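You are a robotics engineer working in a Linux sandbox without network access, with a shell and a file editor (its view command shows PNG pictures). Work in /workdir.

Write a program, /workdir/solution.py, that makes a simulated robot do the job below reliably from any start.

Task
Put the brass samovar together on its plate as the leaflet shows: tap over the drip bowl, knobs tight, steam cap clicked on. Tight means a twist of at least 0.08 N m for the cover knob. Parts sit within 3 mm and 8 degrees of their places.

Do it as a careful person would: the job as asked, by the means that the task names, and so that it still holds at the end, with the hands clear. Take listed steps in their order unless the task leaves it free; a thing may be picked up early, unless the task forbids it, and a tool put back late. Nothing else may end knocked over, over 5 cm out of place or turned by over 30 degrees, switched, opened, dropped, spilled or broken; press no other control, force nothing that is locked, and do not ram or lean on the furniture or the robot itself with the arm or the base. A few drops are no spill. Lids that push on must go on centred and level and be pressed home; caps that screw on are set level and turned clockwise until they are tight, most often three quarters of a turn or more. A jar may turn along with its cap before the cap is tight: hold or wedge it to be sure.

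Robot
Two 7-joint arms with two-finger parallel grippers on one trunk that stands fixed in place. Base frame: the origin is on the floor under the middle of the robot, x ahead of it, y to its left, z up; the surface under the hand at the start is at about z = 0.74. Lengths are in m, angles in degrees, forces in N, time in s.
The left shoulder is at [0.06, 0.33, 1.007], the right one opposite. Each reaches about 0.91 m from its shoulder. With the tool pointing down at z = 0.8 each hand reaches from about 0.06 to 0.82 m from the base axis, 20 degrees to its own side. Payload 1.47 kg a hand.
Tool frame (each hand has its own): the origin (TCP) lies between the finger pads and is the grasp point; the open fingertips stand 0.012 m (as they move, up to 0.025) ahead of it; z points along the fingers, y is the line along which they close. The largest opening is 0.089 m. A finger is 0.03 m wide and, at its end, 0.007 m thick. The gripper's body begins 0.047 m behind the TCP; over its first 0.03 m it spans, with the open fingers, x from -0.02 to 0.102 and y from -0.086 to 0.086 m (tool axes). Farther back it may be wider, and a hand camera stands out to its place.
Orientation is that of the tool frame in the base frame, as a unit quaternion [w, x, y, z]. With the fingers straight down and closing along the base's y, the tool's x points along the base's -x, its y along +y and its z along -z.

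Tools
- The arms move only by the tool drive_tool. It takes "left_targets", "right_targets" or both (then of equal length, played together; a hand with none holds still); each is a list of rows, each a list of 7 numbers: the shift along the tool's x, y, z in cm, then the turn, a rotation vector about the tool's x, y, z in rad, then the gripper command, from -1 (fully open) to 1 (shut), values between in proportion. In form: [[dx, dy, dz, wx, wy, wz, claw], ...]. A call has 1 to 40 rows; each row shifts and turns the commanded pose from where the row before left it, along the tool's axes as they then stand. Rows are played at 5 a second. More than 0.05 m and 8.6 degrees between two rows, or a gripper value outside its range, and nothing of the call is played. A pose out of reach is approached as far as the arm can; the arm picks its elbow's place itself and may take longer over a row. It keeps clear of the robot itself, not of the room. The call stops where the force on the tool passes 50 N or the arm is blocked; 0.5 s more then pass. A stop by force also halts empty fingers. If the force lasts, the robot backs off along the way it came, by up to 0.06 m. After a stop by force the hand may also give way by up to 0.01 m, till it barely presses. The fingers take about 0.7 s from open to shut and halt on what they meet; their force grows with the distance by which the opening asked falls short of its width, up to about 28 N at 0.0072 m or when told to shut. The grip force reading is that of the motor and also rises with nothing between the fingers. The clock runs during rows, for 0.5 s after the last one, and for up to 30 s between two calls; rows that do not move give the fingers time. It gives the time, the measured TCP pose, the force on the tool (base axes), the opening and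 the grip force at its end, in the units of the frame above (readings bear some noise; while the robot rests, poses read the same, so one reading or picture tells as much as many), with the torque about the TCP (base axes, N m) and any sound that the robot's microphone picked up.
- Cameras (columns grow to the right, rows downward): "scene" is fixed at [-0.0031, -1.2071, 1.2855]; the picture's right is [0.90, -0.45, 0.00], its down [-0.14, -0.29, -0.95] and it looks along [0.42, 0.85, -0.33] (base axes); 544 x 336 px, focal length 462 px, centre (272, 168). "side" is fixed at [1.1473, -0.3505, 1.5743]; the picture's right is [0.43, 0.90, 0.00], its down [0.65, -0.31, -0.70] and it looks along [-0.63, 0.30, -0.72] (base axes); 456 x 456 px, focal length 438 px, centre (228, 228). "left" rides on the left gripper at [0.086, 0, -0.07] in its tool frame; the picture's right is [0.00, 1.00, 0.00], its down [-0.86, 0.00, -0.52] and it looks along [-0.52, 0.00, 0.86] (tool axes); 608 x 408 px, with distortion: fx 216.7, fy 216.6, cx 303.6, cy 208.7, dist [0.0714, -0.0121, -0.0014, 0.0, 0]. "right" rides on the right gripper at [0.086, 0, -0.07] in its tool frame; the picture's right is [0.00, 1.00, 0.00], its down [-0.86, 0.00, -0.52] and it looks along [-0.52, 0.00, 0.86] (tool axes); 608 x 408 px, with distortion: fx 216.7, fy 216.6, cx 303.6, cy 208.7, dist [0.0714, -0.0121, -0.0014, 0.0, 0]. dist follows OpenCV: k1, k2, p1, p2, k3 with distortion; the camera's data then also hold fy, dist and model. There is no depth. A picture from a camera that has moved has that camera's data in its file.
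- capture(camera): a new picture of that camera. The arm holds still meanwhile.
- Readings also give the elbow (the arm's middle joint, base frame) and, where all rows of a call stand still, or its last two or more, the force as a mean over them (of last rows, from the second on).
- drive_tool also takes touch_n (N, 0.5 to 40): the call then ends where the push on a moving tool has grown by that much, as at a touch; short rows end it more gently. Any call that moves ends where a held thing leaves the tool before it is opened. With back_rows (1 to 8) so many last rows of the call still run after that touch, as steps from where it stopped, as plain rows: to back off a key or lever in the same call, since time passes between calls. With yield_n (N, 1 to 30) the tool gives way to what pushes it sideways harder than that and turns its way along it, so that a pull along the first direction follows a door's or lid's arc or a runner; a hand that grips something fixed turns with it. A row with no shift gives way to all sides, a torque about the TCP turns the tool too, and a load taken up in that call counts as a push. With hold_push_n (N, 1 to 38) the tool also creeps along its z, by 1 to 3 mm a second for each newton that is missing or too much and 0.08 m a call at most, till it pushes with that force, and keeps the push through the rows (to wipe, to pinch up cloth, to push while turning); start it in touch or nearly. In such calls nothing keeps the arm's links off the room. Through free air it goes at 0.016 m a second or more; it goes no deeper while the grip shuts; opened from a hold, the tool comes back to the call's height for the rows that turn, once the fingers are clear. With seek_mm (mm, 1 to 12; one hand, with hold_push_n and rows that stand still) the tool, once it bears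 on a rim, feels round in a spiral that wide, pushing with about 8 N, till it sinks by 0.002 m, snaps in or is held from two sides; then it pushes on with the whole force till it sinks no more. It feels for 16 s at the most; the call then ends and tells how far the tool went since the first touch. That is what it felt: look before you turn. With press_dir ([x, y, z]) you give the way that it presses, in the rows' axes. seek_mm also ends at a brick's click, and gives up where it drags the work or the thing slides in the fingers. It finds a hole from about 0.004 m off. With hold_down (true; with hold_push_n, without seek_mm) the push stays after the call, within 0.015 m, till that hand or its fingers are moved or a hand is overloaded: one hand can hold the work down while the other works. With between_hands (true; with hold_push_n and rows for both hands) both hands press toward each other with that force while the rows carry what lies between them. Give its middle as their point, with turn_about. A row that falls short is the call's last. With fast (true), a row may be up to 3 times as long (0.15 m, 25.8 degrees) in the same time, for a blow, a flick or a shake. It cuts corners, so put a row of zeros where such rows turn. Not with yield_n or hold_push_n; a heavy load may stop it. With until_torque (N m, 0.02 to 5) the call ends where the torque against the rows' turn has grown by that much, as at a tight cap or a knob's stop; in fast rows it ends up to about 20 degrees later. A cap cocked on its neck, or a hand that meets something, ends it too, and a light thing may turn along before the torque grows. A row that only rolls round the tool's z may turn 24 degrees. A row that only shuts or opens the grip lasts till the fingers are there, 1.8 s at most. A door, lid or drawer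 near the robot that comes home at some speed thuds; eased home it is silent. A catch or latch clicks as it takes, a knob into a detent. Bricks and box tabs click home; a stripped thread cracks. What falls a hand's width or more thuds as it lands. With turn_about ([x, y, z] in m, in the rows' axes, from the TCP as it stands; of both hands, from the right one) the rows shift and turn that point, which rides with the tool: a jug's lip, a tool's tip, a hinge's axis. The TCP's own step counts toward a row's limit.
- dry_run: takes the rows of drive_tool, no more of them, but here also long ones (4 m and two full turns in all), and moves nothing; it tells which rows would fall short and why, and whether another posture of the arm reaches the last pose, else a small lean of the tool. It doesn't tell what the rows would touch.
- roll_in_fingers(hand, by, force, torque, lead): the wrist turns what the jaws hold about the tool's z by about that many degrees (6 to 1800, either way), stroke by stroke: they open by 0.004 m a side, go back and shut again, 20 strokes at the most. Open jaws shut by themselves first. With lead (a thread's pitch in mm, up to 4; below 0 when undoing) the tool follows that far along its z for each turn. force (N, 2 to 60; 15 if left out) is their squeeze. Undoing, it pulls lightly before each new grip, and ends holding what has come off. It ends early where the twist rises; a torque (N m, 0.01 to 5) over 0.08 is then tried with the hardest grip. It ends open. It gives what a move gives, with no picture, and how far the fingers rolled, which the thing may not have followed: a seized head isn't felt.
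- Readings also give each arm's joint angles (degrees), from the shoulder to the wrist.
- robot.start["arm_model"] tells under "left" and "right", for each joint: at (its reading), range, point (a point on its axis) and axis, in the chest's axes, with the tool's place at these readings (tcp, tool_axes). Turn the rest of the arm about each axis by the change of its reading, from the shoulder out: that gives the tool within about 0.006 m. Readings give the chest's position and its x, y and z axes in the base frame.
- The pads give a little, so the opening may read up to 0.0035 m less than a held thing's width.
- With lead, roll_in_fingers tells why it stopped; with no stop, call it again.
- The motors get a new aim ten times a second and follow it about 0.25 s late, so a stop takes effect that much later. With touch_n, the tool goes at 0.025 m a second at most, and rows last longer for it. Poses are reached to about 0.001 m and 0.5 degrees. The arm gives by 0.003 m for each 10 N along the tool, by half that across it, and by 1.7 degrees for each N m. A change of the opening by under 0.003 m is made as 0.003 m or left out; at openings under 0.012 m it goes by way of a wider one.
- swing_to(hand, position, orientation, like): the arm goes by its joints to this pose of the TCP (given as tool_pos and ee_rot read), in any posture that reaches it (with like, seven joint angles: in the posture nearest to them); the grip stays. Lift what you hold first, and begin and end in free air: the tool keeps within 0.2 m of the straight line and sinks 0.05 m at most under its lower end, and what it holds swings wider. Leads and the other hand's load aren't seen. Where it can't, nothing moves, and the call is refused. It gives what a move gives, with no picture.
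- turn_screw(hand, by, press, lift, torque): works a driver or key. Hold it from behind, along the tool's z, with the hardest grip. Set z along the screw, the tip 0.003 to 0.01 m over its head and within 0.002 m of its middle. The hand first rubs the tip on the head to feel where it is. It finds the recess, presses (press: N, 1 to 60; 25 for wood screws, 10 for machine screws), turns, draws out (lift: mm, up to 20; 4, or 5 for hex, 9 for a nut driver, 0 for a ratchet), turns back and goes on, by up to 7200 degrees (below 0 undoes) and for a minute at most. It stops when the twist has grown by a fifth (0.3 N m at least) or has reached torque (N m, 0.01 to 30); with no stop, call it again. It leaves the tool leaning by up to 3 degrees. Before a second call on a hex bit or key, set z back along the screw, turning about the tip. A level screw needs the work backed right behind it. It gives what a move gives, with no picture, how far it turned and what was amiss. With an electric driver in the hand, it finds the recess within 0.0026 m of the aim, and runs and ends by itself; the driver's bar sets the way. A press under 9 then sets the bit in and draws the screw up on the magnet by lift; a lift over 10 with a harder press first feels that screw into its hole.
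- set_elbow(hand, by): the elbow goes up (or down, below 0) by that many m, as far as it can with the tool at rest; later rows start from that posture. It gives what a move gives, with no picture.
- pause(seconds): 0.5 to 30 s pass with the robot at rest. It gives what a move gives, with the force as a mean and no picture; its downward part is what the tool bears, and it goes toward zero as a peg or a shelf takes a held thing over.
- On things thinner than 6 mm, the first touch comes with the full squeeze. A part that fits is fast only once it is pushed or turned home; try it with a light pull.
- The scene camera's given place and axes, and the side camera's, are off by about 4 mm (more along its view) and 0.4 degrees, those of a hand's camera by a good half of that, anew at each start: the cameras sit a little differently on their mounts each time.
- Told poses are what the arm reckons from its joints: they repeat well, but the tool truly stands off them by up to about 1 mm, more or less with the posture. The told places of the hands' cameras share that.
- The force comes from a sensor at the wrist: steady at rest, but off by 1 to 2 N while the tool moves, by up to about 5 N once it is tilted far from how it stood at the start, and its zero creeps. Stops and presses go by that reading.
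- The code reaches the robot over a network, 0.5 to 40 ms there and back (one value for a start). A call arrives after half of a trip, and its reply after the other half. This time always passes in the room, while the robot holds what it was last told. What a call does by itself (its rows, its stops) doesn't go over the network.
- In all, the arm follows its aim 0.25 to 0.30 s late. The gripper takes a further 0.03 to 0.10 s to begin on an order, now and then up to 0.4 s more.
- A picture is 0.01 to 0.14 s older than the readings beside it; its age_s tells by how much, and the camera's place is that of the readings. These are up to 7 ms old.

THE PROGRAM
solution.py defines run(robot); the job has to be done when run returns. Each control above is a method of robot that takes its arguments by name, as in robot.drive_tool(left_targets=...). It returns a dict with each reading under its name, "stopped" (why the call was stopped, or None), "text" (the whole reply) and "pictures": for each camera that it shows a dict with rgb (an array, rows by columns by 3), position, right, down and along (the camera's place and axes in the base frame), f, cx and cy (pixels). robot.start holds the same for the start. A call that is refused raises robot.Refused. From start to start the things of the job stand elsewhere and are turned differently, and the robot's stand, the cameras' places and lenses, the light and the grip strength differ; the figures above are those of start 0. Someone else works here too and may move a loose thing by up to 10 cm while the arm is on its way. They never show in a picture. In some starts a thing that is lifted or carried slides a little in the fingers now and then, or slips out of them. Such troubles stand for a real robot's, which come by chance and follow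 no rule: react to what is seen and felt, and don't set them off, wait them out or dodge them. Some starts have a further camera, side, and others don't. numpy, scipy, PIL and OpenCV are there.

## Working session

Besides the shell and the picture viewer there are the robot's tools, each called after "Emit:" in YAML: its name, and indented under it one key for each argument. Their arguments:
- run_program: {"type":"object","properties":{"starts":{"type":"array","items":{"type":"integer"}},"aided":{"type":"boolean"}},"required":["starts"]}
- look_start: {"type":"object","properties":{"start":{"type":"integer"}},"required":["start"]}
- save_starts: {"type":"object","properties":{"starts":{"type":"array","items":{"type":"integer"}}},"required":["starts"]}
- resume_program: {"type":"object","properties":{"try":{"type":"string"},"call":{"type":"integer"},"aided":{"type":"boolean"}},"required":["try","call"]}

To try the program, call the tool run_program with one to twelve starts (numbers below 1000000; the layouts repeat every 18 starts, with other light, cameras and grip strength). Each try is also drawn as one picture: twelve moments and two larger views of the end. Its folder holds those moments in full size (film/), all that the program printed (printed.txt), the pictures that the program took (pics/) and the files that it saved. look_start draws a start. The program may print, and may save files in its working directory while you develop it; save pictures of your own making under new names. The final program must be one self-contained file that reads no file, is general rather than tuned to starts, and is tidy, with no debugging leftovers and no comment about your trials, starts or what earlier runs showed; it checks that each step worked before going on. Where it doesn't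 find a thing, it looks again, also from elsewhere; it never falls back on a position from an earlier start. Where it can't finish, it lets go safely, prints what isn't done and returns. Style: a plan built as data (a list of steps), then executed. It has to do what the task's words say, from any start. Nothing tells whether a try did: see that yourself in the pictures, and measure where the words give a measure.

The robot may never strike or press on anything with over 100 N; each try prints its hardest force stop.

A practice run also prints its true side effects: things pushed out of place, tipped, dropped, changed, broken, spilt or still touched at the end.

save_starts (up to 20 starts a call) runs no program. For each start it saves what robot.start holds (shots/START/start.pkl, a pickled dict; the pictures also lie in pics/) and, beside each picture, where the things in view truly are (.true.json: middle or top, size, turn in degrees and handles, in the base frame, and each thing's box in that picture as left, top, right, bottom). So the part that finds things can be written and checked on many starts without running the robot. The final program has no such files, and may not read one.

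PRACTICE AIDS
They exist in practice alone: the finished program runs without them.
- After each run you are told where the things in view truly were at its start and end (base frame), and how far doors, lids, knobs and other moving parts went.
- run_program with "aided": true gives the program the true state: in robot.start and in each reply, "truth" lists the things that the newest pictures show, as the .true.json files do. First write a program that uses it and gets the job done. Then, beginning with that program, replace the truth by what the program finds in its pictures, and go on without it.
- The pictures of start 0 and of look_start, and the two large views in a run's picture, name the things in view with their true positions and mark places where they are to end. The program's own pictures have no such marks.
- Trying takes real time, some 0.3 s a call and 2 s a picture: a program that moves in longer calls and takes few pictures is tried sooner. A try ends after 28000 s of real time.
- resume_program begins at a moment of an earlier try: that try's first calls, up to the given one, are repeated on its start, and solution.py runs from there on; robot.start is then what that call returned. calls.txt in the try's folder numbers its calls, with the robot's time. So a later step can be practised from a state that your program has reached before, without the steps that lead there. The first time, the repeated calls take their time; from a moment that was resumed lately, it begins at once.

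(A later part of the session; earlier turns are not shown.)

```bash
cd /workdir; cat src/a_geometry.py src/b_parts.py
```

```text
from collections import Counter
from contextlib import suppress
from dataclasses import dataclass
from functools import cache, cached_property
from itertools import product

import cv2
import numpy as np
from scipy import ndimage
from scipy.linalg import block_diag
from scipy.sparse.csgraph import dijkstra
from scipy.spatial import cKDTree
from scipy.spatial.distance import cdist
from scipy.spatial.transform import Rotation

# ---------------------------------------------------------------- poses (4 x 4, metres)

MM = 0.001
X, Y, Z = np.eye(3)


def unit(v):
    v = np.asarray(v, float)
    return v / np.maximum(np.linalg.norm(v, axis=-1, keepdims=True), 1e-12)


def pose(rotation=None, place=(0, 0, 0)):
    T = np.eye(4)
    if rotation is not None:
        T[:3, :3] = rotation
    T[:3, 3] = place
    return T


def shift(*v):
    return pose(None, v if len(v) == 3 else v[0])


def spin(vector, about=(0, 0, 0)):
    R = cv2.Rodrigues(np.asarray(vector, float))[0]
    return pose(R, np.asarray(about) - R @ about)


def turn(axis, degrees, about=(0, 0, 0)):
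    return spin(unit(axis) * np.radians(degrees), about)


def inverse(T):
    return np.linalg.inv(T)


def apply(T, points):
    return np.asarray(points) @ T[:3, :3].T + T[:3, 3]


def apply_each(poses, points):
    return points @ poses[:, :3, :3].transpose(0, 2, 1) + poses[:, None, :3, 3]


def frame(y, z, place):
    """The pose with this z axis and, as nearly as can be, this y axis."""
    x = unit(np.cross(y, z))
    return pose(np.array([x, np.cross(unit(z), x), unit(z)]).T, place)


def rotation_vector(T):
    return Rotation.from_matrix(T[..., :3, :3]).as_rotvec()


def angle_between(A, B):
    cosine = (np.sum(A[..., :3, :3] * B[..., :3, :3], axis=(-1, -2)) - 1) / 2
    return np.degrees(np.arccos(np.clip(cosine, -1, 1)))


def distance(A, B):
    return np.linalg.norm(A[..., :3, 3] - B[..., :3, 3], axis=-1)


def tilt_of(T):
    return np.degrees(np.arccos(np.clip(T[2, 2], -1, 1)))


def heading(v):
    return np.degrees(np.arctan2(v[1], v[0]))


def wrap(degrees, period=360):
    return (degrees + period / 2) % period - period / 2


def align(a, b, about=(0, 0, 0)):
    """The shortest turn that takes direction a to direction b."""
    a, b = unit(a), unit(b)
    axis = np.cross(a, b)
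    if np.linalg.norm(axis) < 1e-9:
        axis = np.cross(a, X if abs(a[0]) < 0.9 else Y)
    return spin(unit(axis) * np.arccos(np.clip(a @ b, -1, 1)), about)


def between(A, B, count):
    """count poses on the straight way from A to B, B included."""
    part = np.arange(1, count + 1)[:, None] / count
    out = np.tile(np.eye(4), (count, 1, 1))
    out[:, :3, :3] = A[:3, :3] @ Rotation.from_rotvec(part * rotation_vector(inverse(A) @ B)).as_matrix()
    out[:, :3, 3] = A[:3, 3] + part * (B[:3, 3] - A[:3, 3])
    return out


# ---------------------------------------------------------------- solids (given in millimetres)

class Solid:
    """An outline that is turned about z (no span) or drawn out along z (span), placed in a part."""

    def __init__(self, colour, outline, span=None, frame=None):
        self.colour = colour
        self.outline = np.array(outline, float) * MM
        self.span = None if span is None else np.array(span, float) * MM
        self.frame = np.eye(4) if frame is None else frame
        self.sides = np.roll(self.outline, -1, 0) - self.outline
        self.lengths = np.linalg.norm(self.sides, axis=1)
        area = np.sum(self.outline[:, 0] * self.sides[:, 1] - self.outline[:, 1] * self.sides[:, 0])
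        self.normals = np.sign(area) * unit(self.sides[:, ::-1] * [1, -1])
        self.sharp = np.sum(self.normals * np.roll(self.normals, 1, 0), 1) < np.cos(np.radians(33))

    def points(self, side, along, third):
        """Points at a share along a side; third is the angle round z or the share of the span."""
        a, b = (self.outline[side] + self.sides[side] * along[:, None]).T
        if self.span is None:
            return apply(self.frame, np.stack([a * np.cos(third), a * np.sin(third), b], 1))
        return apply(self.frame, np.stack([a, b, self.span[0] + third * np.diff(self.span)], 1))

    @staticmethod
    def divide(lengths, spacing):
        """For stretches of these lengths: which stretch each sample lies on, and where on it."""
        counts = np.floor(lengths / spacing + 0.6).astype(int)
        which = np.repeat(np.arange(len(counts)), counts)
        return which, (np.arange(len(which)) - (np.cumsum(counts) - counts)[which] + 0.5) / counts[which]

    def edge_samples(self, eye, spacing):
        """Creases and outlines as seen from eye: rows of side, along, third and the way they run."""
        eye = apply(inverse(self.frame), eye)
        a, b = self.outline.T
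        found = []
        if self.span is None:
            radial, axial = self.normals.T
            with np.errstate(all='ignore'):
                cosine = (radial * a + axial * (b - eye[2])) / (radial * np.hypot(eye[0], eye[1]))
            side, share = self.divide(2 * np.pi * a, spacing)
            toward = eye[0] * np.cos(share * 2 * np.pi) + eye[1] * np.sin(share * 2 * np.pi) - a[side]
            facing = [radial[s] * toward + axial[s] * (eye[2] - b[side]) > 0 for s in (side, side - 1)]
            keep = self.sharp[side] | (facing[0] != facing[1])
            found.append((side[keep], 0 * share[keep], share[keep] * 2 * np.pi, 1))
            side, share = self.divide(self.lengths * (abs(cosine) < 1) * (a + np.roll(a, -1) > 0), spacing)
            for sign in (-1, 1):
                found.append((side, share, np.arctan2(eye[1], eye[0]) + sign * np.arccos(cosine[side]), 0))
        else:
            side, share = self.divide(self.lengths, spacing)
            found += [(side, share, 0 * share + end, 0) for end in (0, 1)]
            side, share = self.divide(abs(np.diff(self.span)) * self.sharp, spacing)
            found.append((side, 0 * share, share, 1))
        return [np.concatenate([np.broadcast_to(f[k], f[0].shape) for f in found]) for k in range(4)]

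    def edges(self, eye, spacing):
        side, along, third, way = self.edge_samples(eye, spacing)
        points = self.points(side, along, third)
        return points, unit(self.points(side, along + 1e-3 * (1 - way), third + 1e-3 * way) - points)

    def surface(self, spacing):
        side, along = self.divide(np.maximum(self.lengths, spacing), spacing)
        side, along = np.r_[side, np.arange(len(self.sides))], np.r_[along, 0 * self.lengths]
        if self.span is None:
            radius = self.outline[side, 0] + self.sides[side, 0] * along
            which, share = self.divide(np.maximum(2 * np.pi * radius, spacing * (radius > 0)), spacing)
            return self.points(side[which], along[which], share * 2 * np.pi)
        shares = np.linspace(0, 1, int(abs(np.diff(self.span)[0]) / spacing) + 2)
        return np.concatenate([self.points(side, along, 0 * along + share) for share in shares])

    @cached_property
    def corners(self):
        """Points whose convex hull is that of the solid."""
        thirds = np.arange(24) * np.pi / 12 if self.span is None else (0.0, 1.0)
        side, third = np.array(list(product(range(len(self.sides)), thirds))).T
        return self.points(side.astype(int), 0 * side, third)

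    def outline_distance(self, a, b):
        nearest, inside = np.full(a.shape, np.inf), np.zeros(a.shape, bool)
        for (a0, b0), (da, db) in zip(self.outline, self.sides):
            if db:
                inside ^= ((b0 > b) != (b0 + db > b)) & (a < a0 + (b - b0) * da / db)
            if self.span is not None or a0 or da:
                t = np.clip(((a - a0) * da + (b - b0) * db) / (da * da + db * db + 1e-18), 0, 1)
                nearest = np.minimum(nearest, np.hypot(a - a0 - t * da, b - b0 - t * db))
        return np.where(inside, -nearest, nearest)

    def distance(self, points):
        p = apply(inverse(self.frame), points)
        if self.span is None:
            return self.outline_distance(np.hypot(p[..., 0], p[..., 1]), p[..., 2])
        flat = self.outline_distance(p[..., 0], p[..., 1])
        ends = abs(p[..., 2] - self.span.mean()) - abs(np.diff(self.span)[0]) / 2
        return np.minimum(np.maximum(flat, ends), 0) + np.hypot(np.maximum(flat, 0), np.maximum(ends, 0))


def placed(x=0, y=0, z=0, axis=Z):
    return shift(x * MM, y * MM, z * MM) @ align(Z, axis)


def box(colour, xs, ys, zs, frame=None):
    return Solid(colour, [(xs[0], ys[0]), (xs[1], ys[0]), (xs[1], ys[1]), (xs[0], ys[1])], zs, frame)


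def rod(colour, radius, start, end, bore=0):
    way = np.subtract(end, start)
    length = np.linalg.norm(way)
    return Solid(colour, [(bore, 0), (radius, 0), (radius, length), (bore, length)], None, placed(*start, way))


class Shape:
    """A union of solids with a tabulated signed distance."""

    MARGIN = 0.008

    def __init__(self, *solids):
        self.solids = solids
        corners = np.concatenate([s.corners for s in solids])
        self.low, self.high = corners.min(0), corners.max(0)
        self.middle = (self.low + self.high) / 2
        self.radius = np.linalg.norm(corners - self.middle, axis=1).max()
        self.cell = max(0.0005, np.prod(self.high - self.low + 2 * self.MARGIN) ** (1 / 3) / 105)
        self.origin = self.low - self.MARGIN

    @cached_property
    def table(self):
        axes = [np.arange(a, b + self.MARGIN + self.cell, self.cell) for a, b in zip(self.origin, self.high)]
        table = np.full([len(a) for a in axes], np.inf, np.float32)
        for solid in self.solids:
            corners = solid.corners
            reach = 3 * self.MARGIN
            first = np.maximum((corners.min(0) - reach - self.origin) // self.cell, 0).astype(int)
            last = ((corners.max(0) + reach - self.origin) // self.cell + 2).astype(int)
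            for i in range(first[0], min(last[0], len(table)), 16):
                cut = (slice(i, min(i + 16, last[0])), slice(first[1], last[1]), slice(first[2], last[2]))
                grid = np.stack(np.meshgrid(*[a[c] for a, c in zip(axes, cut)], indexing='ij'), -1)
                table[cut] = np.minimum(table[cut], solid.distance(grid))
        far = (ndimage.distance_transform_edt(table > self.cell) * self.cell).astype(np.float32)
        return np.where(table < 3 * self.MARGIN, table, far)

    def distance(self, points, smooth=True):
        """Signed distance of points (part frame) from the surface."""
        index = (np.asarray(points) - self.origin) / self.cell
        inside = np.clip(index, 0, np.array(self.table.shape) - 1)
        outside = np.sqrt(np.sum((index - inside) ** 2, -1)) * self.cell
        if smooth:
            value = ndimage.map_coordinates(self.table, np.moveaxis(inside, -1, 0), order=1)
        else:
            value = self.table[tuple(np.moveaxis((inside + 0.5).astype(int), -1, 0))]
        return np.where(outside > 0, np.sqrt(value ** 2 + outside * (outside + 2 * self.MARGIN)), value)

    def skin(self, spacing):
        """Points spread over the surface, and the solid that each belongs to."""
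        sets = [s.surface(spacing) for s in self.solids]
        points = np.concatenate(sets)
        owner = np.repeat(np.arange(len(sets)), [len(s) for s in sets])
        keep = self.distance(points) > -0.0006
        return points[keep], owner[keep]

    def hides(self, points, eye):
        """Which of the points (part frame) the shape hides from eye."""
        rays = unit(eye - points)
        offset = points - self.middle
        along = -np.sum(offset * rays, 1)
        half = np.sqrt(np.maximum(along ** 2 - np.sum(offset ** 2, 1) + self.radius ** 2, 0))
        run = np.maximum(along - half, 1.5 * self.cell)
        end = np.minimum(along + half, np.linalg.norm(eye - points, axis=1))
        hidden = np.zeros(len(points), bool)
        live = np.flatnonzero(run < end)
        stride = np.arange(6) * 1.5 * self.cell
        while len(live):
            ahead = self.distance(points[live, None] + rays[live, None] * (run[live, None] + stride)[..., None])
            hidden[live] = ahead.min(1) < -0.25 * self.cell
            run[live] += stride[-1] + np.maximum(ahead[:, -1], stride[1])
            live = live[~hidden[live] & (run[live] < end[live])]
        return hidden

    def boldness(self, points, ways, eye):
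        """How clearly these edges should show from eye: fully on the silhouette, less so within it."""
        rays = unit(points - eye)
        aside = unit(np.cross(rays, ways)) * 2.5 * self.cell
        behind = points + rays * 2 * self.radius
        inner = self.hides(np.r_[behind + aside, behind - aside], eye).reshape(2, -1).all(0)
        return np.where(inner, 0.2 if self.radius < 0.02 else 0.5, 1.0)

    def edges(self, eye, spacing, which=slice(None)):
        """The edges of these solids that are seen from eye (part frame): points and directions."""
        found = [s.edges(eye, spacing) for s in self.solids[which]]
        points, ways = (np.concatenate([f[k] for f in found]) for k in (0, 1))
        keep = ~self.hides(points, eye) & (self.distance(points) > -0.4 * self.cell)
        return points[keep], ways[keep]
# ---------------------------------------------------------------- the parts (millimetres)
# Each stands on its origin as it does in the finished samovar, whose tap points along -x.

FLAT_IN_YZ = pose(np.array([[0, 0, 1], [1, 0, 0], [0, 1, 0.0]]))
FLAT_IN_XZ = pose(np.array([[1, 0, 0], [0, 0, -1], [0, 1, 0.0]]))


def mirrored(half):
    return half + [(a, -b) for a, b in half[::-1]]


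def rods(colour, radius, corners):
    return [rod(colour, radius, a, b) for a, b in zip(corners, corners[1:])]


def side_socket(frame):
    walls = [((-11.5, 11.5), (68.3, 71)), ((-11.5, 11.5), (59, 62.7)),
             ((-11.5, -9.3), (62.7, 68.3)), ((9.3, 11.5), (62.7, 68.3))]
    return [box('brass', xs, ys, (85.4, 106), frame) for xs, ys in walls]


PLATE = Shape(
    Solid('steel', mirrored([(69.6, 14.5), (59.2, 42), (40.2, 63.5), (17, 76.3), (-10.9, 80.9), (-39.3, 76.4),
                             (-130.1, 50.8), (-144.5, 42.9), (-158.7, 26.9), (-165.4, 9.5)]), (0, 3.6)),
    rod('steel', 49.4, (0, 0, 3.6), (0, 0, 7.7), 46.4), rod('steel', 26.3, (-110, 0, 3.6), (-110, 0, 7.7), 22.5))
FOOT = Shape(Solid('brass', [(0, 0), (45, 0), (45, 7.6), (33, 13), (24, 19.7), (24, 36), (27, 50), (21.9, 50),
                             (20.6, 48.4), (20.6, 37), (0, 37)]))
BOWL = Shape(Solid('brass', [(0, 0), (21.4, 0), (21.4, 5), (19, 8), (36, 20), (36, 34), (32.8, 34), (32.8, 22.3),
                             (19, 7), (0, 7)]))
TANK = Shape(
    Solid('brass', [(0, 0), (20, 0), (20, 12), (27, 12), (44, 23), (54.3, 35.4), (59.8, 54.8), (59.8, 125), (57, 125),
                    (57, 55), (51, 36), (41, 27), (29, 23.7), (22, 23.7), (20.7, 22.4), (20.7, 14), (0, 14)]),
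    *side_socket(turn(Z, 0)), *side_socket(turn(Z, 180)),
    rod('brass', 5.8, (-56, 0, 44.7), (-80, 0, 44.7)), rod('brass', 9.4, (-89, 0, 35.7), (-89, 0, 57.7), 6.6),
    *rods('brass', 3.9, [(-98, 0, 45.2), (-109.4, 0, 42.7), (-112.3, 0, 28.3)]))
HANDLE = Shape(
    Solid('brass', [(-1.7, 0), (1.7, 0), (1.7, 21.6), (16, 21.8), (16, 25.4), (-1.7, 25.4)], (-7.7, 7.7), FLAT_IN_XZ),
    Solid('black', [(0, -25), (4.4, -25), (6.6, -22.9), (6.6, 22.9), (4.4, 25), (0, 25)], None, placed(20.7, 0, 26.6, Y)))
LEVER = Shape(
    Solid('brass', [(0, 0), (4.9, 0), (4.9, 17.8), (8, 17.8), (8, 21.3), (0, 21.3)]),
    Solid('brass', [(3, 20.5), (14.9, 33), (11, 44), (0, 50), (-11, 44), (-14.9, 33), (-3, 20.5)], (-2.7, 2.7), FLAT_IN_YZ))
TUBE = Shape(rod('copper', 20, (0, 0, 0), (0, 0, 140), 18.3))
COVER = Shape(
    Solid('brass', [(20.4, 7.5), (52, 5), (52, 0), (56.3, 0), (56.3, 5), (61, 5), (61, 8), (24.7, 10.5), (24.7, 23),
                    (20.4, 23)]),
    rod('steel', 2.4, (0, 46.5, 9), (0, 46.5, 20.3)), rod('steel', 2.4, (0, -46.5, 9), (0, -46.5, 20.3)),
    rod('brass', 4.9, (-43.3, 0, 9), (-43.3, 0, 17.1)))
CAP = Shape(Solid('steel', [(0, 9), (5.3, 9), (5.3, 1.5), (6.3, 0), (8.5, 0), (8.5, 16), (2.9, 21), (0, 21)]))
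KNOB = Shape(Solid('black', [(0, 12), (3.3, 12), (3.3, 0), (6.3, 0), (6.3, 12.2), (10.5, 15.9), (10.5, 25.8),
                             (6.8, 30), (0, 30)]))
CROWN = Shape(Solid('brass', [(20.5, 0), (24, 0), (24, 11.4), (30, 23.2), (30, 36), (27.7, 36), (26.5, 34.5),
                              (26.5, 26), (16.8, 26), (16.8, 12), (20.5, 12)]))
POT = Shape(
    Solid('white', [(0, 0), (25.5, 0), (25.5, 6), (31.4, 13), (37, 20), (40, 27), (41, 34), (40.6, 40), (38.6, 45.5),
                    (33.4, 52), (25.6, 58.5), (19.9, 58.5), (34, 45), (37, 34), (32, 20), (22, 9), (0, 9)]),
    rod('blue', 25.6, (0, 0, 58.5), (0, 0, 68), 19.9), rod('blue', 41.3, (0, 0, 31), (0, 0, 37), 39),
    *rods('white', 5, [(0, 39, 28.2), (0, 53.7, 36.5), (0, 62.1, 59.1)]),
    *rods('white', 4, [(0, -34, 50), (0, -56, 52), (0, -64, 42), (0, -57, 31), (0, -39, 25)]))
LID = Shape(Solid('white', [(0, 0), (19, 0), (19, 7), (24, 7), (24, 10), (7, 16.1), (0, 16.1)]),
            Solid('blue', [(0, 16.1), (6.1, 16.1), (7.4, 27.8), (3.9, 31), (0, 31)]))
BOARD = Shape(box('wood', (-170, 170), (-440, 440), (-12, 0)),
              box('wood', (-13, 13), (384, 394), (0, 19)), box('wood', (-13, 13), (-394, -384), (0, 19)),
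              rod('wood', 16.5, (100, 380, 0), (100, 380, 15)), rod('wood', 11, (-100, 380, 0), (-100, 380, 17)),
              rod('wood', 26, (85, 217, 0), (85, 217, 9), 21))
LEAFLET = Shape(Solid('white', [(-96, 0), (96, 0), (56, 265)], (-210, 210), FLAT_IN_XZ))
PAD = Shape(box('black', (-15, 15), (0, 7.3), (-12, 0)), box('black', (-15.5, 15.5), (0, 13), (-45, -11)),
            box('black', (-10, 10), (1, 24), (-70, -45)))


@dataclass(eq=False)
class Kind:
    """A sort of thing. cue: the colour that gives it away; turns: how many alike ways it has about its z (0: any);
    tilts: the leans about its y in which it may lie; body: so many of its first solids are round about z."""
    name: str
    shape: Shape
    cue: str
    turns: int
    tilts: tuple = (0,)
    body: int = 0

    @cached_property
    def core(self):
        """The same without what sticks out from its round body."""
        if not self.body:
            return self
        return Kind(self.name, Shape(*self.shape.solids[:self.body]), self.cue, 0, self.tilts)

    @cached_property
    def skin(self):
        return self.shape.skin(max(0.004, self.shape.radius / 7))[0]

    @cached_property
    def rests(self):
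        """The orientations in which to look for it."""
        found = []
        for tilt in self.tilts:
            period = 360 if tilt % 180 else 360 // (self.turns or 360)
            found += [turn(Z, yaw) @ turn(Y, tilt) for yaw in range(0, period, 15)]
        return np.array(found)

    @cached_property
    def symmetries(self):
        return np.array([turn(Z, angle) for angle in range(0, 360, 360 // (self.turns or 24))])

    @cache
    def outline(self, number):
        """Forty-eight of its edge points and their directions, as seen from this one of the COMPASS directions."""
        eye = self.shape.middle + COMPASS[number] * (0.25 + self.shape.radius)
        points, ways = self.shape.edges(eye, self.shape.radius / 14)
        length = np.linalg.norm(np.cross(ways, COMPASS[number]), axis=1) * self.shape.boldness(points, ways, eye)
        chosen = np.searchsorted(np.cumsum(length), (np.arange(48) + 0.5) / 48 * length.sum())
        return points[chosen], ways[chosen]


def spread_directions(count):
    height = 1 - (2 * np.arange(count) + 1) / count
    angle = np.arange(count) * np.pi * (3 - np.sqrt(5))
    width = np.sqrt(1 - height ** 2)
    return np.stack([width * np.cos(angle), width * np.sin(angle), height], 1)


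COMPASS = spread_directions(200)


@dataclass(eq=False)
class Thing:
    """at: its pose, or None while that is not known; last: the pose that it had before it was lost."""
    name: str
    kind: Kind
    at: np.ndarray = None
    last: np.ndarray = None

    @property
    def middle(self):
        return apply(self.at, self.kind.shape.middle)

    def marks(self, below=np.inf):
        """Some thirty points spread over it, up to this height in its own frame."""
        skin = self.kind.skin[self.kind.skin[:, 2] < below]
        return apply(self.at, skin[::len(skin) // 30 + 1])

    def lose(self):
        if self.at is not None:
            self.last, self.at = self.at, None


KINDS = {kind.name: kind for kind in (
    Kind('board', BOARD, 'wood', 1),
    Kind('leaflet', LEAFLET, 'white', 1),
    Kind('pad', PAD, 'black', 1),
    Kind('plate', PLATE, 'steel', 1),
    Kind('foot', FOOT, 'brass', 0, (0, 113, 180)),
    Kind('bowl', BOWL, 'brass', 0, (0, 30, 180)),
    Kind('tank', TANK, 'brass', 1, (0, 43, 90), 1),
    Kind('handle', HANDLE, 'black', 1, (0, 22, 43, 63, 90, 120, 145, 160, 200, 270, 325)),
    Kind('lever', LEVER, 'brass', 2, (0, 85)),
    Kind('tube', TUBE, 'copper', 0, (0, 90)),
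    Kind('cover', COVER, 'brass', 1, (0, 160), 1),
    Kind('cap', CAP, 'steel', 0, (0, 90, 130)),
    Kind('knob', KNOB, 'black', 0, (0, 70, 90, 130, 180)),
    Kind('crown', CROWN, 'brass', 0, (0, 29, 80, 180)),
    Kind('pot', POT, 'blue', 1, (0, 45, 100), 3),
    Kind('lid', LID, 'blue', 0, (0, 25, 130)))}
```

```bash
cd /workdir; cat src/c_hand.py src/d_views.py src/e_room.py
```

```text
# ---------------------------------------------------------------- the hand and the arm

OPEN = 0.0889


def fingertip(gap):
    """How far the fingertips stand ahead of the TCP at this opening."""
    return np.sqrt(0.055 ** 2 - (0.035465 - (OPEN - gap) / 2) ** 2) - 0.030


def balls(rows):
    """Rows of x, y, z and radius, from millimetres."""
    return np.array(rows, float) * MM


# One finger: y counts from its pad, z from its tip.
FINGER = balls([(x, y, z, 1.5) for y, z in ((1.5, -1.5), (5.8, -1.5), (5.8, -6.5)) for x in np.linspace(-13.5, 13.5, 7)]
               + [(x, y, z, 1.5) for y, zs in ((1.5, range(-7, -44, -6)), (11.5, range(-12, -44, -7)))
                  for z in zs for x in np.linspace(-13.5, 13.5, 5)])
HAND_BODY = balls([(x, y, -59, 13) for x in (-15, 15) for y in range(-40, 41, 16)]
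                  + [(0, y, z, r) for y in (-22, 22) for z, r in ((-78, 33), (-100, 36), (-125, 36))]
                  + [(0, 0, -150, 45), (0, 0, -175, 54), (-43, 0, -91, 25), (-43, 0, -109, 25), (96, 0, -84, 27),
                     (72, 0, -100, 14), (55, 0, -110, 14)])
HAND_BULK = balls([(0, -45, -10, 30), (0, 45, -10, 30), (0, 0, -80, 55), (96, 0, -84, 27), (-43, 0, -100, 25)])


@cache
def hand_balls(gap):
    """Balls that stand for the hand at this opening (tool frame); the fingers' come first."""
    neck = np.array([0, gap / 2 + 0.012, fingertip(gap) - 0.053, 0.012])
    corner = np.array([0, 0.042 + 0.405 * gap, -0.04 - 0.35 * gap, 0.012])
    links = np.r_[np.linspace(neck, corner, 4), [(corner + (0, 0.045, -0.088, 0.012)) / 2]]
    finger = FINGER + (0, gap / 2, fingertip(gap), 0)
    return np.r_[finger, finger * (1, -1, 1, 1), links, links * (1, -1, 1, 1), HAND_BODY]


class Chain:
    """The kinematics of one arm in the base frame; joint angles in degrees, in batches."""

    EASY = np.array([0, 10, 0, 80, 0, 55, 0.0])
    SCOPE = np.array([110, 90, 55, 110, 150, 110, 400.0])
    MARGIN = 8

    def __init__(self, model, chest):
        self.zero = np.array(model['at'])
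        self.low, self.high = np.array(model['range']).T
        self.high[3] = min(self.high[3], 157)
        self.points = apply(chest, model['point'])
        self.axes = unit(np.array(model['axis']) @ chest[:3, :3].T)
        self.tool = chest @ pose(Rotation.from_matrix(np.transpose(model['tool_axes'])).as_matrix(), model['tcp'])
        self.skew = np.cross(np.eye(3), self.axes[:, None])
        spread = np.array([110, 70, 45, 68, 165, 100, 0])
        self.seeds = self.EASY + np.random.default_rng(0).uniform(-1, 1, (12000, 7)) * spread
        self.seed_tools = np.concatenate([self.forward(part)[0] for part in np.split(self.seeds, 12)])
        self.seed_tree = cKDTree(self.features(self.seed_tools))

    @staticmethod
    def features(tools):
        return np.c_[tools[:, :3, 3] - 0.2 * tools[:, :3, 2], 0.2 * tools[:, :3, 2]]

    def forward(self, joints):
        """Tool poses, and the points and axes of all joints."""
        angles = np.radians(joints - self.zero)[..., None, None]
        links = np.zeros((len(joints), 7, 4, 4))
        links[..., :3, :3] = np.eye(3) + np.sin(angles) * self.skew + (1 - np.cos(angles)) * (self.skew @ self.skew)
        links[..., :3, 3] = self.points - np.einsum('njab,jb->nja', links[..., :3, :3], self.points)
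        links[..., 3, 3] = 1
        for j in range(1, 7):
            links[:, j] = links[:, j - 1] @ links[:, j]
        points = np.einsum('njab,jb->nja', links[..., :3, :3], self.points) + links[..., :3, 3]
        return links[:, 6] @ self.tool, points, np.einsum('njab,jb->nja', links[..., :3, :3], self.axes)

    def step(self, joints, targets, damping=1e-4, wish=0):
        """The joint motion toward the targets that is nearest to wish; how far off they are; the arm's agility."""
        tools, points, axes = self.forward(joints)
        relative = targets[:, :3, :3] @ tools[:, :3, :3].transpose(0, 2, 1)
        axis = relative[:, (2, 0, 1), (1, 2, 0)] - relative[:, (1, 2, 0), (2, 0, 1)]
        angle = np.radians(angle_between(targets, tools))[:, None]
        error = np.c_[targets[:, :3, 3] - tools[:, :3, 3], 0.2 * unit(axis) * angle]
        slopes = np.concatenate([np.cross(axes, tools[:, None, :3, 3] - points), 0.2 * axes], 2)
        normal = np.linalg.inv(slopes.transpose(0, 2, 1) @ slopes + damping * np.eye(6))
        wish = np.radians(wish + 0 * joints)
        motion = wish + (slopes @ normal @ (error - np.einsum('nj,njk->nk', wish, slopes))[..., None])[..., 0]
        return np.degrees(motion), np.linalg.norm(error, axis=1), np.trace(normal, axis1=1, axis2=2) ** -0.5

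    def crowding(self, joints):
        """How far each joint has gone into the last 30 degrees of its range, with the sign of that end."""
        return np.maximum(joints - self.high + 30, 0) + np.minimum(joints - self.low - 30, 0)

    def strain(self, joints):
        return np.sum(((joints - self.EASY) / self.SCOPE) ** 2 + (self.crowding(joints) / 25) ** 2, -1)

    def follow(self, joints, targets, rounds=4):
        """Move to nearby targets as the robot itself does; tells too where that goes well."""
        for _ in range(rounds):
            motion, miss, agility = self.step(joints, targets)
            joints = joints + motion * np.minimum(1, 15 / np.maximum(abs(motion).max(1, keepdims=True), 1e-9))
        inside = np.all((joints > self.low + self.MARGIN) & (joints < self.high - self.MARGIN), 1)
        return joints, inside & (miss < 0.001) & (agility > 0.025)

    def solve(self, targets, tries=3):
        """Easy postures for the targets: the joints, and the number of the target that each reaches."""
        nearest = self.seed_tree.query(self.features(targets), tries)[1].ravel()
        which = np.repeat(np.arange(len(targets)), tries)
        targets, joints = targets[which], self.seeds[nearest]
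        roll = inverse(self.seed_tools[nearest]) @ targets
        sense = np.sign(self.axes[6] @ self.tool[:3, 2])
        joints[:, 6] += sense * np.degrees(np.arctan2(roll[:, 1, 0] - roll[:, 0, 1], roll[:, 0, 0] + roll[:, 1, 1]))
        for _ in range(10):
            joints = wrap(joints)
            wish = -1200 * (joints - self.EASY) / self.SCOPE ** 2 - 0.5 * self.crowding(joints)
            motion = self.step(joints, targets, 1e-3, wish)[0]
            joints = joints + motion * np.minimum(1, 30 / np.maximum(abs(motion).max(1, keepdims=True), 1e-9))
        joints, good = self.follow(wrap(joints), targets, 3)
        return joints[good], which[good]

    LIMB_RADII = np.array([85] * 5 + [85, 75, 65, 60, 58, 58, 60, 55]) * MM

    def limbs(self, joints):
        """Tool poses and the middles of balls along the upper arm (five), forearm and wrist."""
        tools, points, axes = self.forward(joints)
        shoulder, elbow, wrist = points[:, 1], points[:, 3], points[:, 5]
        bend = wrist + axes[:, 4] * np.sum((elbow - wrist) * axes[:, 4], 1, keepdims=True) * 0.8
        corner = tools[:, :3, 3] - 0.245 * tools[:, :3, 2]
        middles = np.r_[np.linspace(shoulder, elbow, 5), [(elbow + bend) / 2], np.linspace(bend, wrist, 5),
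                        [corner, corner + 0.04 * tools[:, :3, 2]]]
        return tools, middles.transpose(1, 0, 2)
# ---------------------------------------------------------------- pictures

def sample(image, pixels):
    """Bilinear values of an image at pixel positions (..., 2)."""
    flat = (pixels.reshape(-1, 2) - 0.5).astype(np.float32)
    flat = np.concatenate([flat, np.zeros((1024 - len(flat) % 1024, 2), np.float32)]).reshape(-1, 1024, 2)
    values = cv2.remap(image, flat, None, cv2.INTER_LINEAR, borderMode=cv2.BORDER_REPLICATE)
    return values.reshape(-1, *image.shape[2:])[:pixels.size // 2].reshape(*pixels.shape[:-1], *image.shape[2:])


def fill_hull(mask, pixels, margin):
    hull = cv2.convexHull(pixels.astype(np.int32))
    cv2.fillConvexPoly(mask, hull, 0)
    cv2.polylines(mask, [hull], True, 0, margin)


def in_sight(eye, points, things, balls):
    """Which points neither these things nor these balls (rows of x, y, z, radius) hide from eye."""
    rays, ranges = unit(points - eye), np.linalg.norm(points - eye, axis=1)
    middles = balls[:, :3] - eye
    along = np.clip(rays @ middles.T, 0, ranges[:, None])
    seen = np.all(np.sum(middles ** 2, 1) - 2 * along * (rays @ middles.T) + along ** 2 > balls[:, 3] ** 2, 1)
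    for thing in things:
        along = np.clip(rays @ (thing.middle - eye), 0, ranges)
        near = seen & (np.linalg.norm(eye + rays * along[:, None] - thing.middle, axis=1) < thing.kind.shape.radius)
        if near.any():
            back = inverse(thing.at)
            seen[near] = ~thing.kind.shape.hides(apply(back, points[near]), apply(back, eye))
    return seen


def ramp(value, start, end):
    return np.clip((value - start) / (end - start), 0, 1)


@dataclass
class Camera:
    """What is learnt about a hand's camera: where it sits in the tool frame, and how it shows the board's wood."""
    mount: np.ndarray
    wood: tuple = (210, 180, 150)


class View:
    """A picture with its camera's pose and lens. free masks what the camera's own hand leaves to be seen;
    fingers and balls stand for the other arm."""

    def __init__(self, picture, camera, tool):
        self.rgb = np.ascontiguousarray(picture['rgb'][..., :3])
        self.focal = np.array([picture['f'], picture.get('fy', picture['f'])])
        self.centre = np.array([picture['cx'], picture['cy']])
        self.lens = picture.get('dist', np.zeros(5))
        self.camera, self.tool, self.eye = camera, tool, tool @ camera.mount
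        self.free = np.zeros(self.rgb.shape[:2], np.uint8)
        self.free[3:-3, 3:-3] = 1
        self.fingers, self.balls = [], np.zeros((0, 4))
        self.grains, self.tints = {}, {}

    def tint(self, colour):
        """How much each pixel looks like this colour, from 0 to 100. Steel is whatever stands out in grey."""
        if colour not in self.tints:
            smooth = cv2.GaussianBlur(self.rgb, (0, 0), 0.8)
            tones = np.log((smooth + np.float32(12)) / (np.float32(self.camera.wood) + 12))
            warm, yellow, light = tones[..., 0] - tones[..., 1], tones[..., 1] - tones[..., 2], tones.mean(2)
            around = cv2.resize(cv2.medianBlur(smooth[::4, ::4], 21), self.free.shape[::-1])
            odd = np.log((smooth + np.float32(12)) / (around + np.float32(12)))
            share = {
                'brass': lambda: np.maximum(ramp(yellow, 0.3, 0.7), ramp(odd.mean(2), 0.05, 0.15) * ramp(yellow, -0.1, 0)),
                'copper': lambda: ramp(warm - 0.12 * yellow, 0.25, 0.4),
                'black': lambda: ramp(odd.mean(2), -0.25, -0.7) * ramp(yellow, 0.9, 0.5),
                'blue': lambda: ramp(yellow, -0.22, -0.38),
                'white': lambda: ramp(yellow, -0.03, -0.1) * ramp(warm - 0.2 * light, -0.19, -0.14) * ramp(light, -0.6, -0.3),
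                'steel': lambda: ramp(abs(odd).max(2), 0.1, 0.25) * ramp(yellow, 0.2, 0.05) * ramp(light, -1, -0.6)}[colour]()
            self.tints[colour] = np.uint8(100 * share)
        return self.tints[colour]

    def project(self, points):
        p = (points - self.eye[:3, 3]) @ self.eye[:3, :3]
        depth = np.maximum(p[..., 2], 1e-4)
        x, y = p[..., 0] / depth, p[..., 1] / depth
        k1, k2, p1, p2, k3 = self.lens
        r2 = np.minimum(x * x + y * y, 3.5)
        gain = 1 + r2 * (k1 + r2 * (k2 + r2 * k3))
        u = x * gain + 2 * p1 * x * y + p2 * (r2 + 2 * x * x)
        v = y * gain + 2 * p2 * x * y + p1 * (r2 + 2 * y * y)
        return np.clip(np.stack([u, v], -1) * self.focal + self.centre, -3000, 3000)

    def shows(self, pixels):
        rows, columns = self.free.shape
        return self.free[np.clip(pixels[..., 1], 0, rows - 1).astype(int),
                         np.clip(pixels[..., 0], 0, columns - 1).astype(int)] > 0

    def sees(self, points, things=()):
        """Which points lie in the picture and are not hidden by the arms or by these things."""
        seen = self.shows(self.project(points))
        seen[seen] = in_sight(self.eye[:3, 3], points[seen], (*self.fingers, *things), self.balls)
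        return seen

    def grain(self, blur):
        """The strength and doubled angle of the edges at each pixel, as two numbers of up to 100."""
        if blur not in self.grains:
            smooth = cv2.GaussianBlur(self.rgb.astype(np.float32), (0, 0), 0.7 + 0.3 * blur)
            level = cv2.GaussianBlur(smooth.mean(2), (0, 0), 2) + 30
            across, down = (cv2.Sobel(smooth, -1, k, 1 - k) / (8 * level[..., None]) for k in (1, 0))
            tensor = np.dstack([(across ** 2 - down ** 2).sum(2), (2 * across * down).sum(2)])
            tensor /= np.linalg.norm(tensor, axis=2, keepdims=True) + (0.06 / (1 + 0.3 * blur)) ** 2
            if blur:
                tensor = cv2.GaussianBlur(tensor, (0, 0), 0.7 * blur)
            self.grains[blur] = np.round(100 * tensor).astype(np.int8).reshape(-1, 2).T.copy()
        return self.grains[blur]

    @cached_property
    def bustle(self):
        """How thickly edges lie about each pixel, from 0 to 100."""
        strength = np.hypot(*self.grain(0).astype(np.float32)).reshape(self.free.shape)
        return np.uint8(100 * ramp(cv2.GaussianBlur(strength, (0, 0), 2), 10, 40))

    def agreement(self, pixels, normals, blur):
        """How well the picture's edges at these pixels run across these normals, from -1 to 1."""
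        columns = self.free.shape[1]
        index = pixels[..., 1].astype(np.int32) * columns + pixels[..., 0].astype(np.int32)
        upright, slanted = (plane.take(index, mode='clip') for plane in self.grain(blur))
        a, b = normals.T.astype(np.float32)
        return upright * ((a * a - b * b) / 100) + slanted * (a * b / 50)

    def normals(self, points, ways):
        pixels = self.project(points)
        return pixels, unit(self.project(points + ways * 1e-4) - pixels)[..., ::-1] * [1, -1]

    def pixel_size(self, point):
        return np.linalg.norm(point - self.eye[:3, 3]) / self.focal[0]

    def edge_frames(self, points, ways):
        """Pixels, normals in the picture, and how far each edge moves along its normal per metre."""
        pixels = self.project(points)
        slopes = (self.project(points[:, None] + np.eye(3) * 1e-4) - pixels[:, None]) / 1e-4
        normals = unit(np.einsum('nk,nkj->nj', ways, slopes))[:, ::-1] * [1, -1]
        return pixels, normals, np.einsum('nkj,nj->nk', slopes, normals)

    def edge_peaks(self, pixels, normals, reach):
        """Along each normal, the four strongest steps in colour: their offsets and strengths (0 to 1)."""
        offsets = np.arange(-reach - 1.5, reach + 1.6, 0.5)
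        across = normals[:, ::-1] * [1, -1]
        grid = pixels[:, None] + normals[:, None] * offsets[:, None]
        profile = sum(sample(self.rgb, grid + across[:, None] * k).astype(np.float32) for k in (-1, 0, 1)) / 3
        step = np.linalg.norm(profile[:, 3:] - profile[:, :-3], axis=2)
        level = (profile[:, 3:] + profile[:, :-3]).mean(2) / 2 + 40
        left, mid, right = step[:, :-2], step[:, 1:-1], step[:, 2:]
        contrast = np.where((mid > left) & (mid >= right), mid / level[:, 1:-1], 0)
        place = offsets[1:-4] + 0.75 + 0.25 * (left - right) / np.minimum(left - 2 * mid + right, -1e-3)
        best = np.argsort(-contrast, 1)[:, :4]
        contrast = np.take_along_axis(contrast, best, 1) ** 2
        return np.where(contrast > 0, np.take_along_axis(place, best, 1), 0), contrast / (contrast + 0.15 ** 2)


def mask_hand(view, gap):
    """Mask the fingers, links and palm of the hand that carries the camera."""
    links = hand_balls(gap)[2 * len(FINGER):][:5]
    for side in (view.tool, view.tool @ turn(Z, 180)):
        for solid in PAD.solids:
            fill_hull(view.free, view.project(apply(side @ shift(0, gap / 2, fingertip(gap)), solid.corners)), 4)
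        fill_hull(view.free, view.project(apply(side, (links[:, None, :3] + 0.017 * COMPASS[::8]).reshape(-1, 3))), 4)
    view.free[372:] = 0


def belief(place=0.02, angle=20.0, axes=np.eye(3), lever=(0, 0, 0)):
    """The spread of a pose (m and degrees, along these axes) as a covariance; lever leads from the pivot to its middle."""
    spread, carry = np.zeros((6, 6)), np.eye(6)
    spread[:3, :3] = axes * np.square(place) @ axes.T
    spread[3:, 3:] = axes * np.square(np.radians(angle)) @ axes.T
    carry[:3, 3:] = np.cross(np.eye(3), lever).T
    return carry @ spread @ carry.T


def solve_edges(slopes, offsets, strengths, prior, drift, blur):
    """Robust least squares: the change that moves model edges onto the steps found near them."""
    change = np.zeros(slopes.shape[1])
    for width in (blur, blur, blur * 0.7, blur * 0.5, blur * 0.5):
        miss = offsets - (slopes @ change)[:, None]
        weights = strengths * np.exp(-0.5 * (miss / width) ** 2)
        weights /= np.maximum(weights.sum(1, keepdims=True), 1)
        normal = (slopes.T * weights.sum(1)) @ slopes
        change += np.linalg.solve(normal + prior, slopes.T @ (weights * miss).sum(1) - prior @ (drift + change))
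    miss = offsets - (slopes @ change)[:, None]
    return change, (strengths * np.exp(-0.5 * (miss / 0.8) ** 2)).max(1), normal


MOUNT = pose(np.array([[0, -0.85595, -0.51706], [1, 0, 0], [0, -0.51706, 0.85595]]), (0.0855, 0, -0.07))

# The outline of an open finger as its hand's camera sees it: from, to (mm; y counts from the pad), samples.
FINGER_OUTLINE = [((12, 0, 11.56), (-11, 0, 11.56), 12), ((-14.54, 0, 7), (-14.54, 0, -25), 24),
                  ((15, 2, 11.2), (15, 5, 11.2), 6), ((15, 7.31, 9), (15, 7.31, -3), 12),
                  ((15, 8.3, -8), (15, 8.3, -24), 16)]


def calibrate_mount(pictures):
    """Where a hand's camera truly sits in the tool frame, from the open fingers in its pictures."""
    lines = [(np.linspace(a, b, n) * MM + Y * OPEN / 2) * [1, side, 1] for a, b, n in FINGER_OUTLINE for side in (-1, 1)]
    points = np.concatenate(lines)
    ways = np.concatenate([np.tile(unit(line[-1] - line[0]), (len(line), 1)) for line in lines])
    views = [View(picture, Camera(MOUNT), np.eye(4)) for picture in pictures]
    prior = np.linalg.inv(belief((0.0012, 0.0012, 0.003), 0.15, MOUNT[:3, :3])) * 0.3 * len(views)

    def settle(offset):
        drift = np.r_[MOUNT[:3, :3] @ offset * MM, 0, 0, 0]
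        for reach, blur in ((7, 4), (5, 3), (4, 2), (3, 1.5), (3, 1), (3, 1)):
            rows = []
            for view in views:
                view.eye = shift(drift[:3]) @ spin(drift[3:], MOUNT[:3, 3]) @ MOUNT
                pixels, normals, slopes = view.edge_frames(points, ways)
                offsets, strengths = view.edge_peaks(pixels, normals, reach)
                rows.append((-np.c_[slopes, np.cross(points - view.eye[:3, 3], slopes)], offsets, strengths ** 3))
            change, support, _ = solve_edges(*map(np.concatenate, zip(*rows)), prior, drift, blur)
            drift += change
        return support.mean(), shift(drift[:3]) @ spin(drift[3:], MOUNT[:3, 3]) @ MOUNT

    return max(map(settle, product((-2, 0, 2), (-1.5, 1.5), (-4.5, 0, 4.5))), key=lambda found: found[0])[1]
# ---------------------------------------------------------------- keeping clear

FAR = 0.04


class Setback(Exception):
    """A move or a check did not come out as meant."""


class Refusal(Setback):
    """The robot declined a move."""


class Room:
    """The table, the counter on its left, the robot's mast and the things on the table."""

    def __init__(self):
        self.table = 0.74
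        self.counter = 0.52
        self.things = []
        self.missing = set()

    @property
    def ceiling(self):
        """How high the things whose places are not known may stand, apart from those that were looked for in vain."""
        heights = [min(2 * t.kind.shape.radius + 0.012, 0.16) for t in self.things if t.at is None and t not in self.missing]
        return self.table + max(heights, default=0)

    def known(self, but=None):
        """The things whose places are known, apart from one and from stand-ins of it."""
        return [t for t in self.things if t.at is not None and (but is None or t.name != but.name)]

    def drop(self, thing):
        """How far a thing is from what would bear it; below 0 where it overlaps that."""
        skin = apply(thing.at, thing.kind.skin)[None]
        return self.clearance(skin, np.zeros(skin.shape[1]), [thing])[0]

    def floors(self, place, reach):
        """The heights at which something near this place may rest."""
        around = np.array([(x, y, 0) for x in (-1, 1) for y in (-1, 1)]) * (reach + 0.01) + (*place[:2], self.table + 0.008)
        on_board = self.clearance(around[:, None], np.zeros(1)) < 0
        return sorted({self.table + 0.012 * on for on in on_board})

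    def clearance(self, middles, radii, skip=(), floor=None):
        """For each set of balls (sets, balls, 3), its least distance from anything known, up to FAR."""
        x, y, z = np.moveaxis(middles, -1, 0)
        fixed = np.minimum.reduce([z - (floor or self.table), np.hypot(x, y) - 0.05, np.maximum(self.counter - y, z - 1.25)])
        skipped = {thing.name for thing in skip if thing}
        least = np.minimum((fixed - radii).min(1), FAR)
        low, high = (np.stack([pick(axis, 1) for axis in (x, y, z)], 1) for pick in (np.min, np.max))
        for thing in self.things:
            if thing.at is None or thing.name in skipped:
                continue
            shape = thing.kind.shape
            half = (shape.high - shape.low) / 2
            reach = abs(thing.at[:3, :3]) @ half + FAR + radii.max()
            rows = np.flatnonzero(np.all((high > thing.middle - reach) & (low < thing.middle + reach), 1))
            if len(rows):
                local = apply(inverse(thing.at), middles[rows])
                i, j = np.nonzero(np.maximum.reduce(list((abs(local - shape.middle) - half).T)).T < FAR + radii)
                np.minimum.at(least, rows[i], shape.distance(local[i, j]) - radii[j])
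        return least

    def hand_room(self, tools, gap, skip=()):
        """The hand's clearance at these poses; its fingers may come nearer to things than the rest of it."""
        hand, fingers = hand_balls(round(gap, 3)), 2 * len(FINGER)
        least = np.zeros(len(tools))
        for first in range(0, len(tools), 300):
            middles = apply_each(tools[first:first + 300], hand[:, :3])
            least[first:first + 300] = np.minimum(self.clearance(middles[:, :fingers], hand[:fingers, 3], skip),
                                                  self.clearance(middles[:, fingers:], hand[fingers:, 3], skip) / 3)
        return least


def ball_clearance(middles, radii, others):
    """For each set of balls, its least distance from the other balls (rows of x, y, z, radius), up to FAR."""
    least = np.full(len(middles), FAR)
    centres = middles.mean(1)
    spans = np.sqrt(np.einsum('nkj->nk', (middles - centres[:, None]) ** 2).max(1)) + radii.max()
    near = cdist(centres, others[:, :3]) - others[:, 3] < spans[:, None] + FAR
    for row in np.flatnonzero(near.any(1)):
        balls = others[near[row]]
        least[row] = min(((cdist(middles[row], balls[:, :3]) - balls[:, 3]).min(1) - radii).min(), FAR)
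    return least
```

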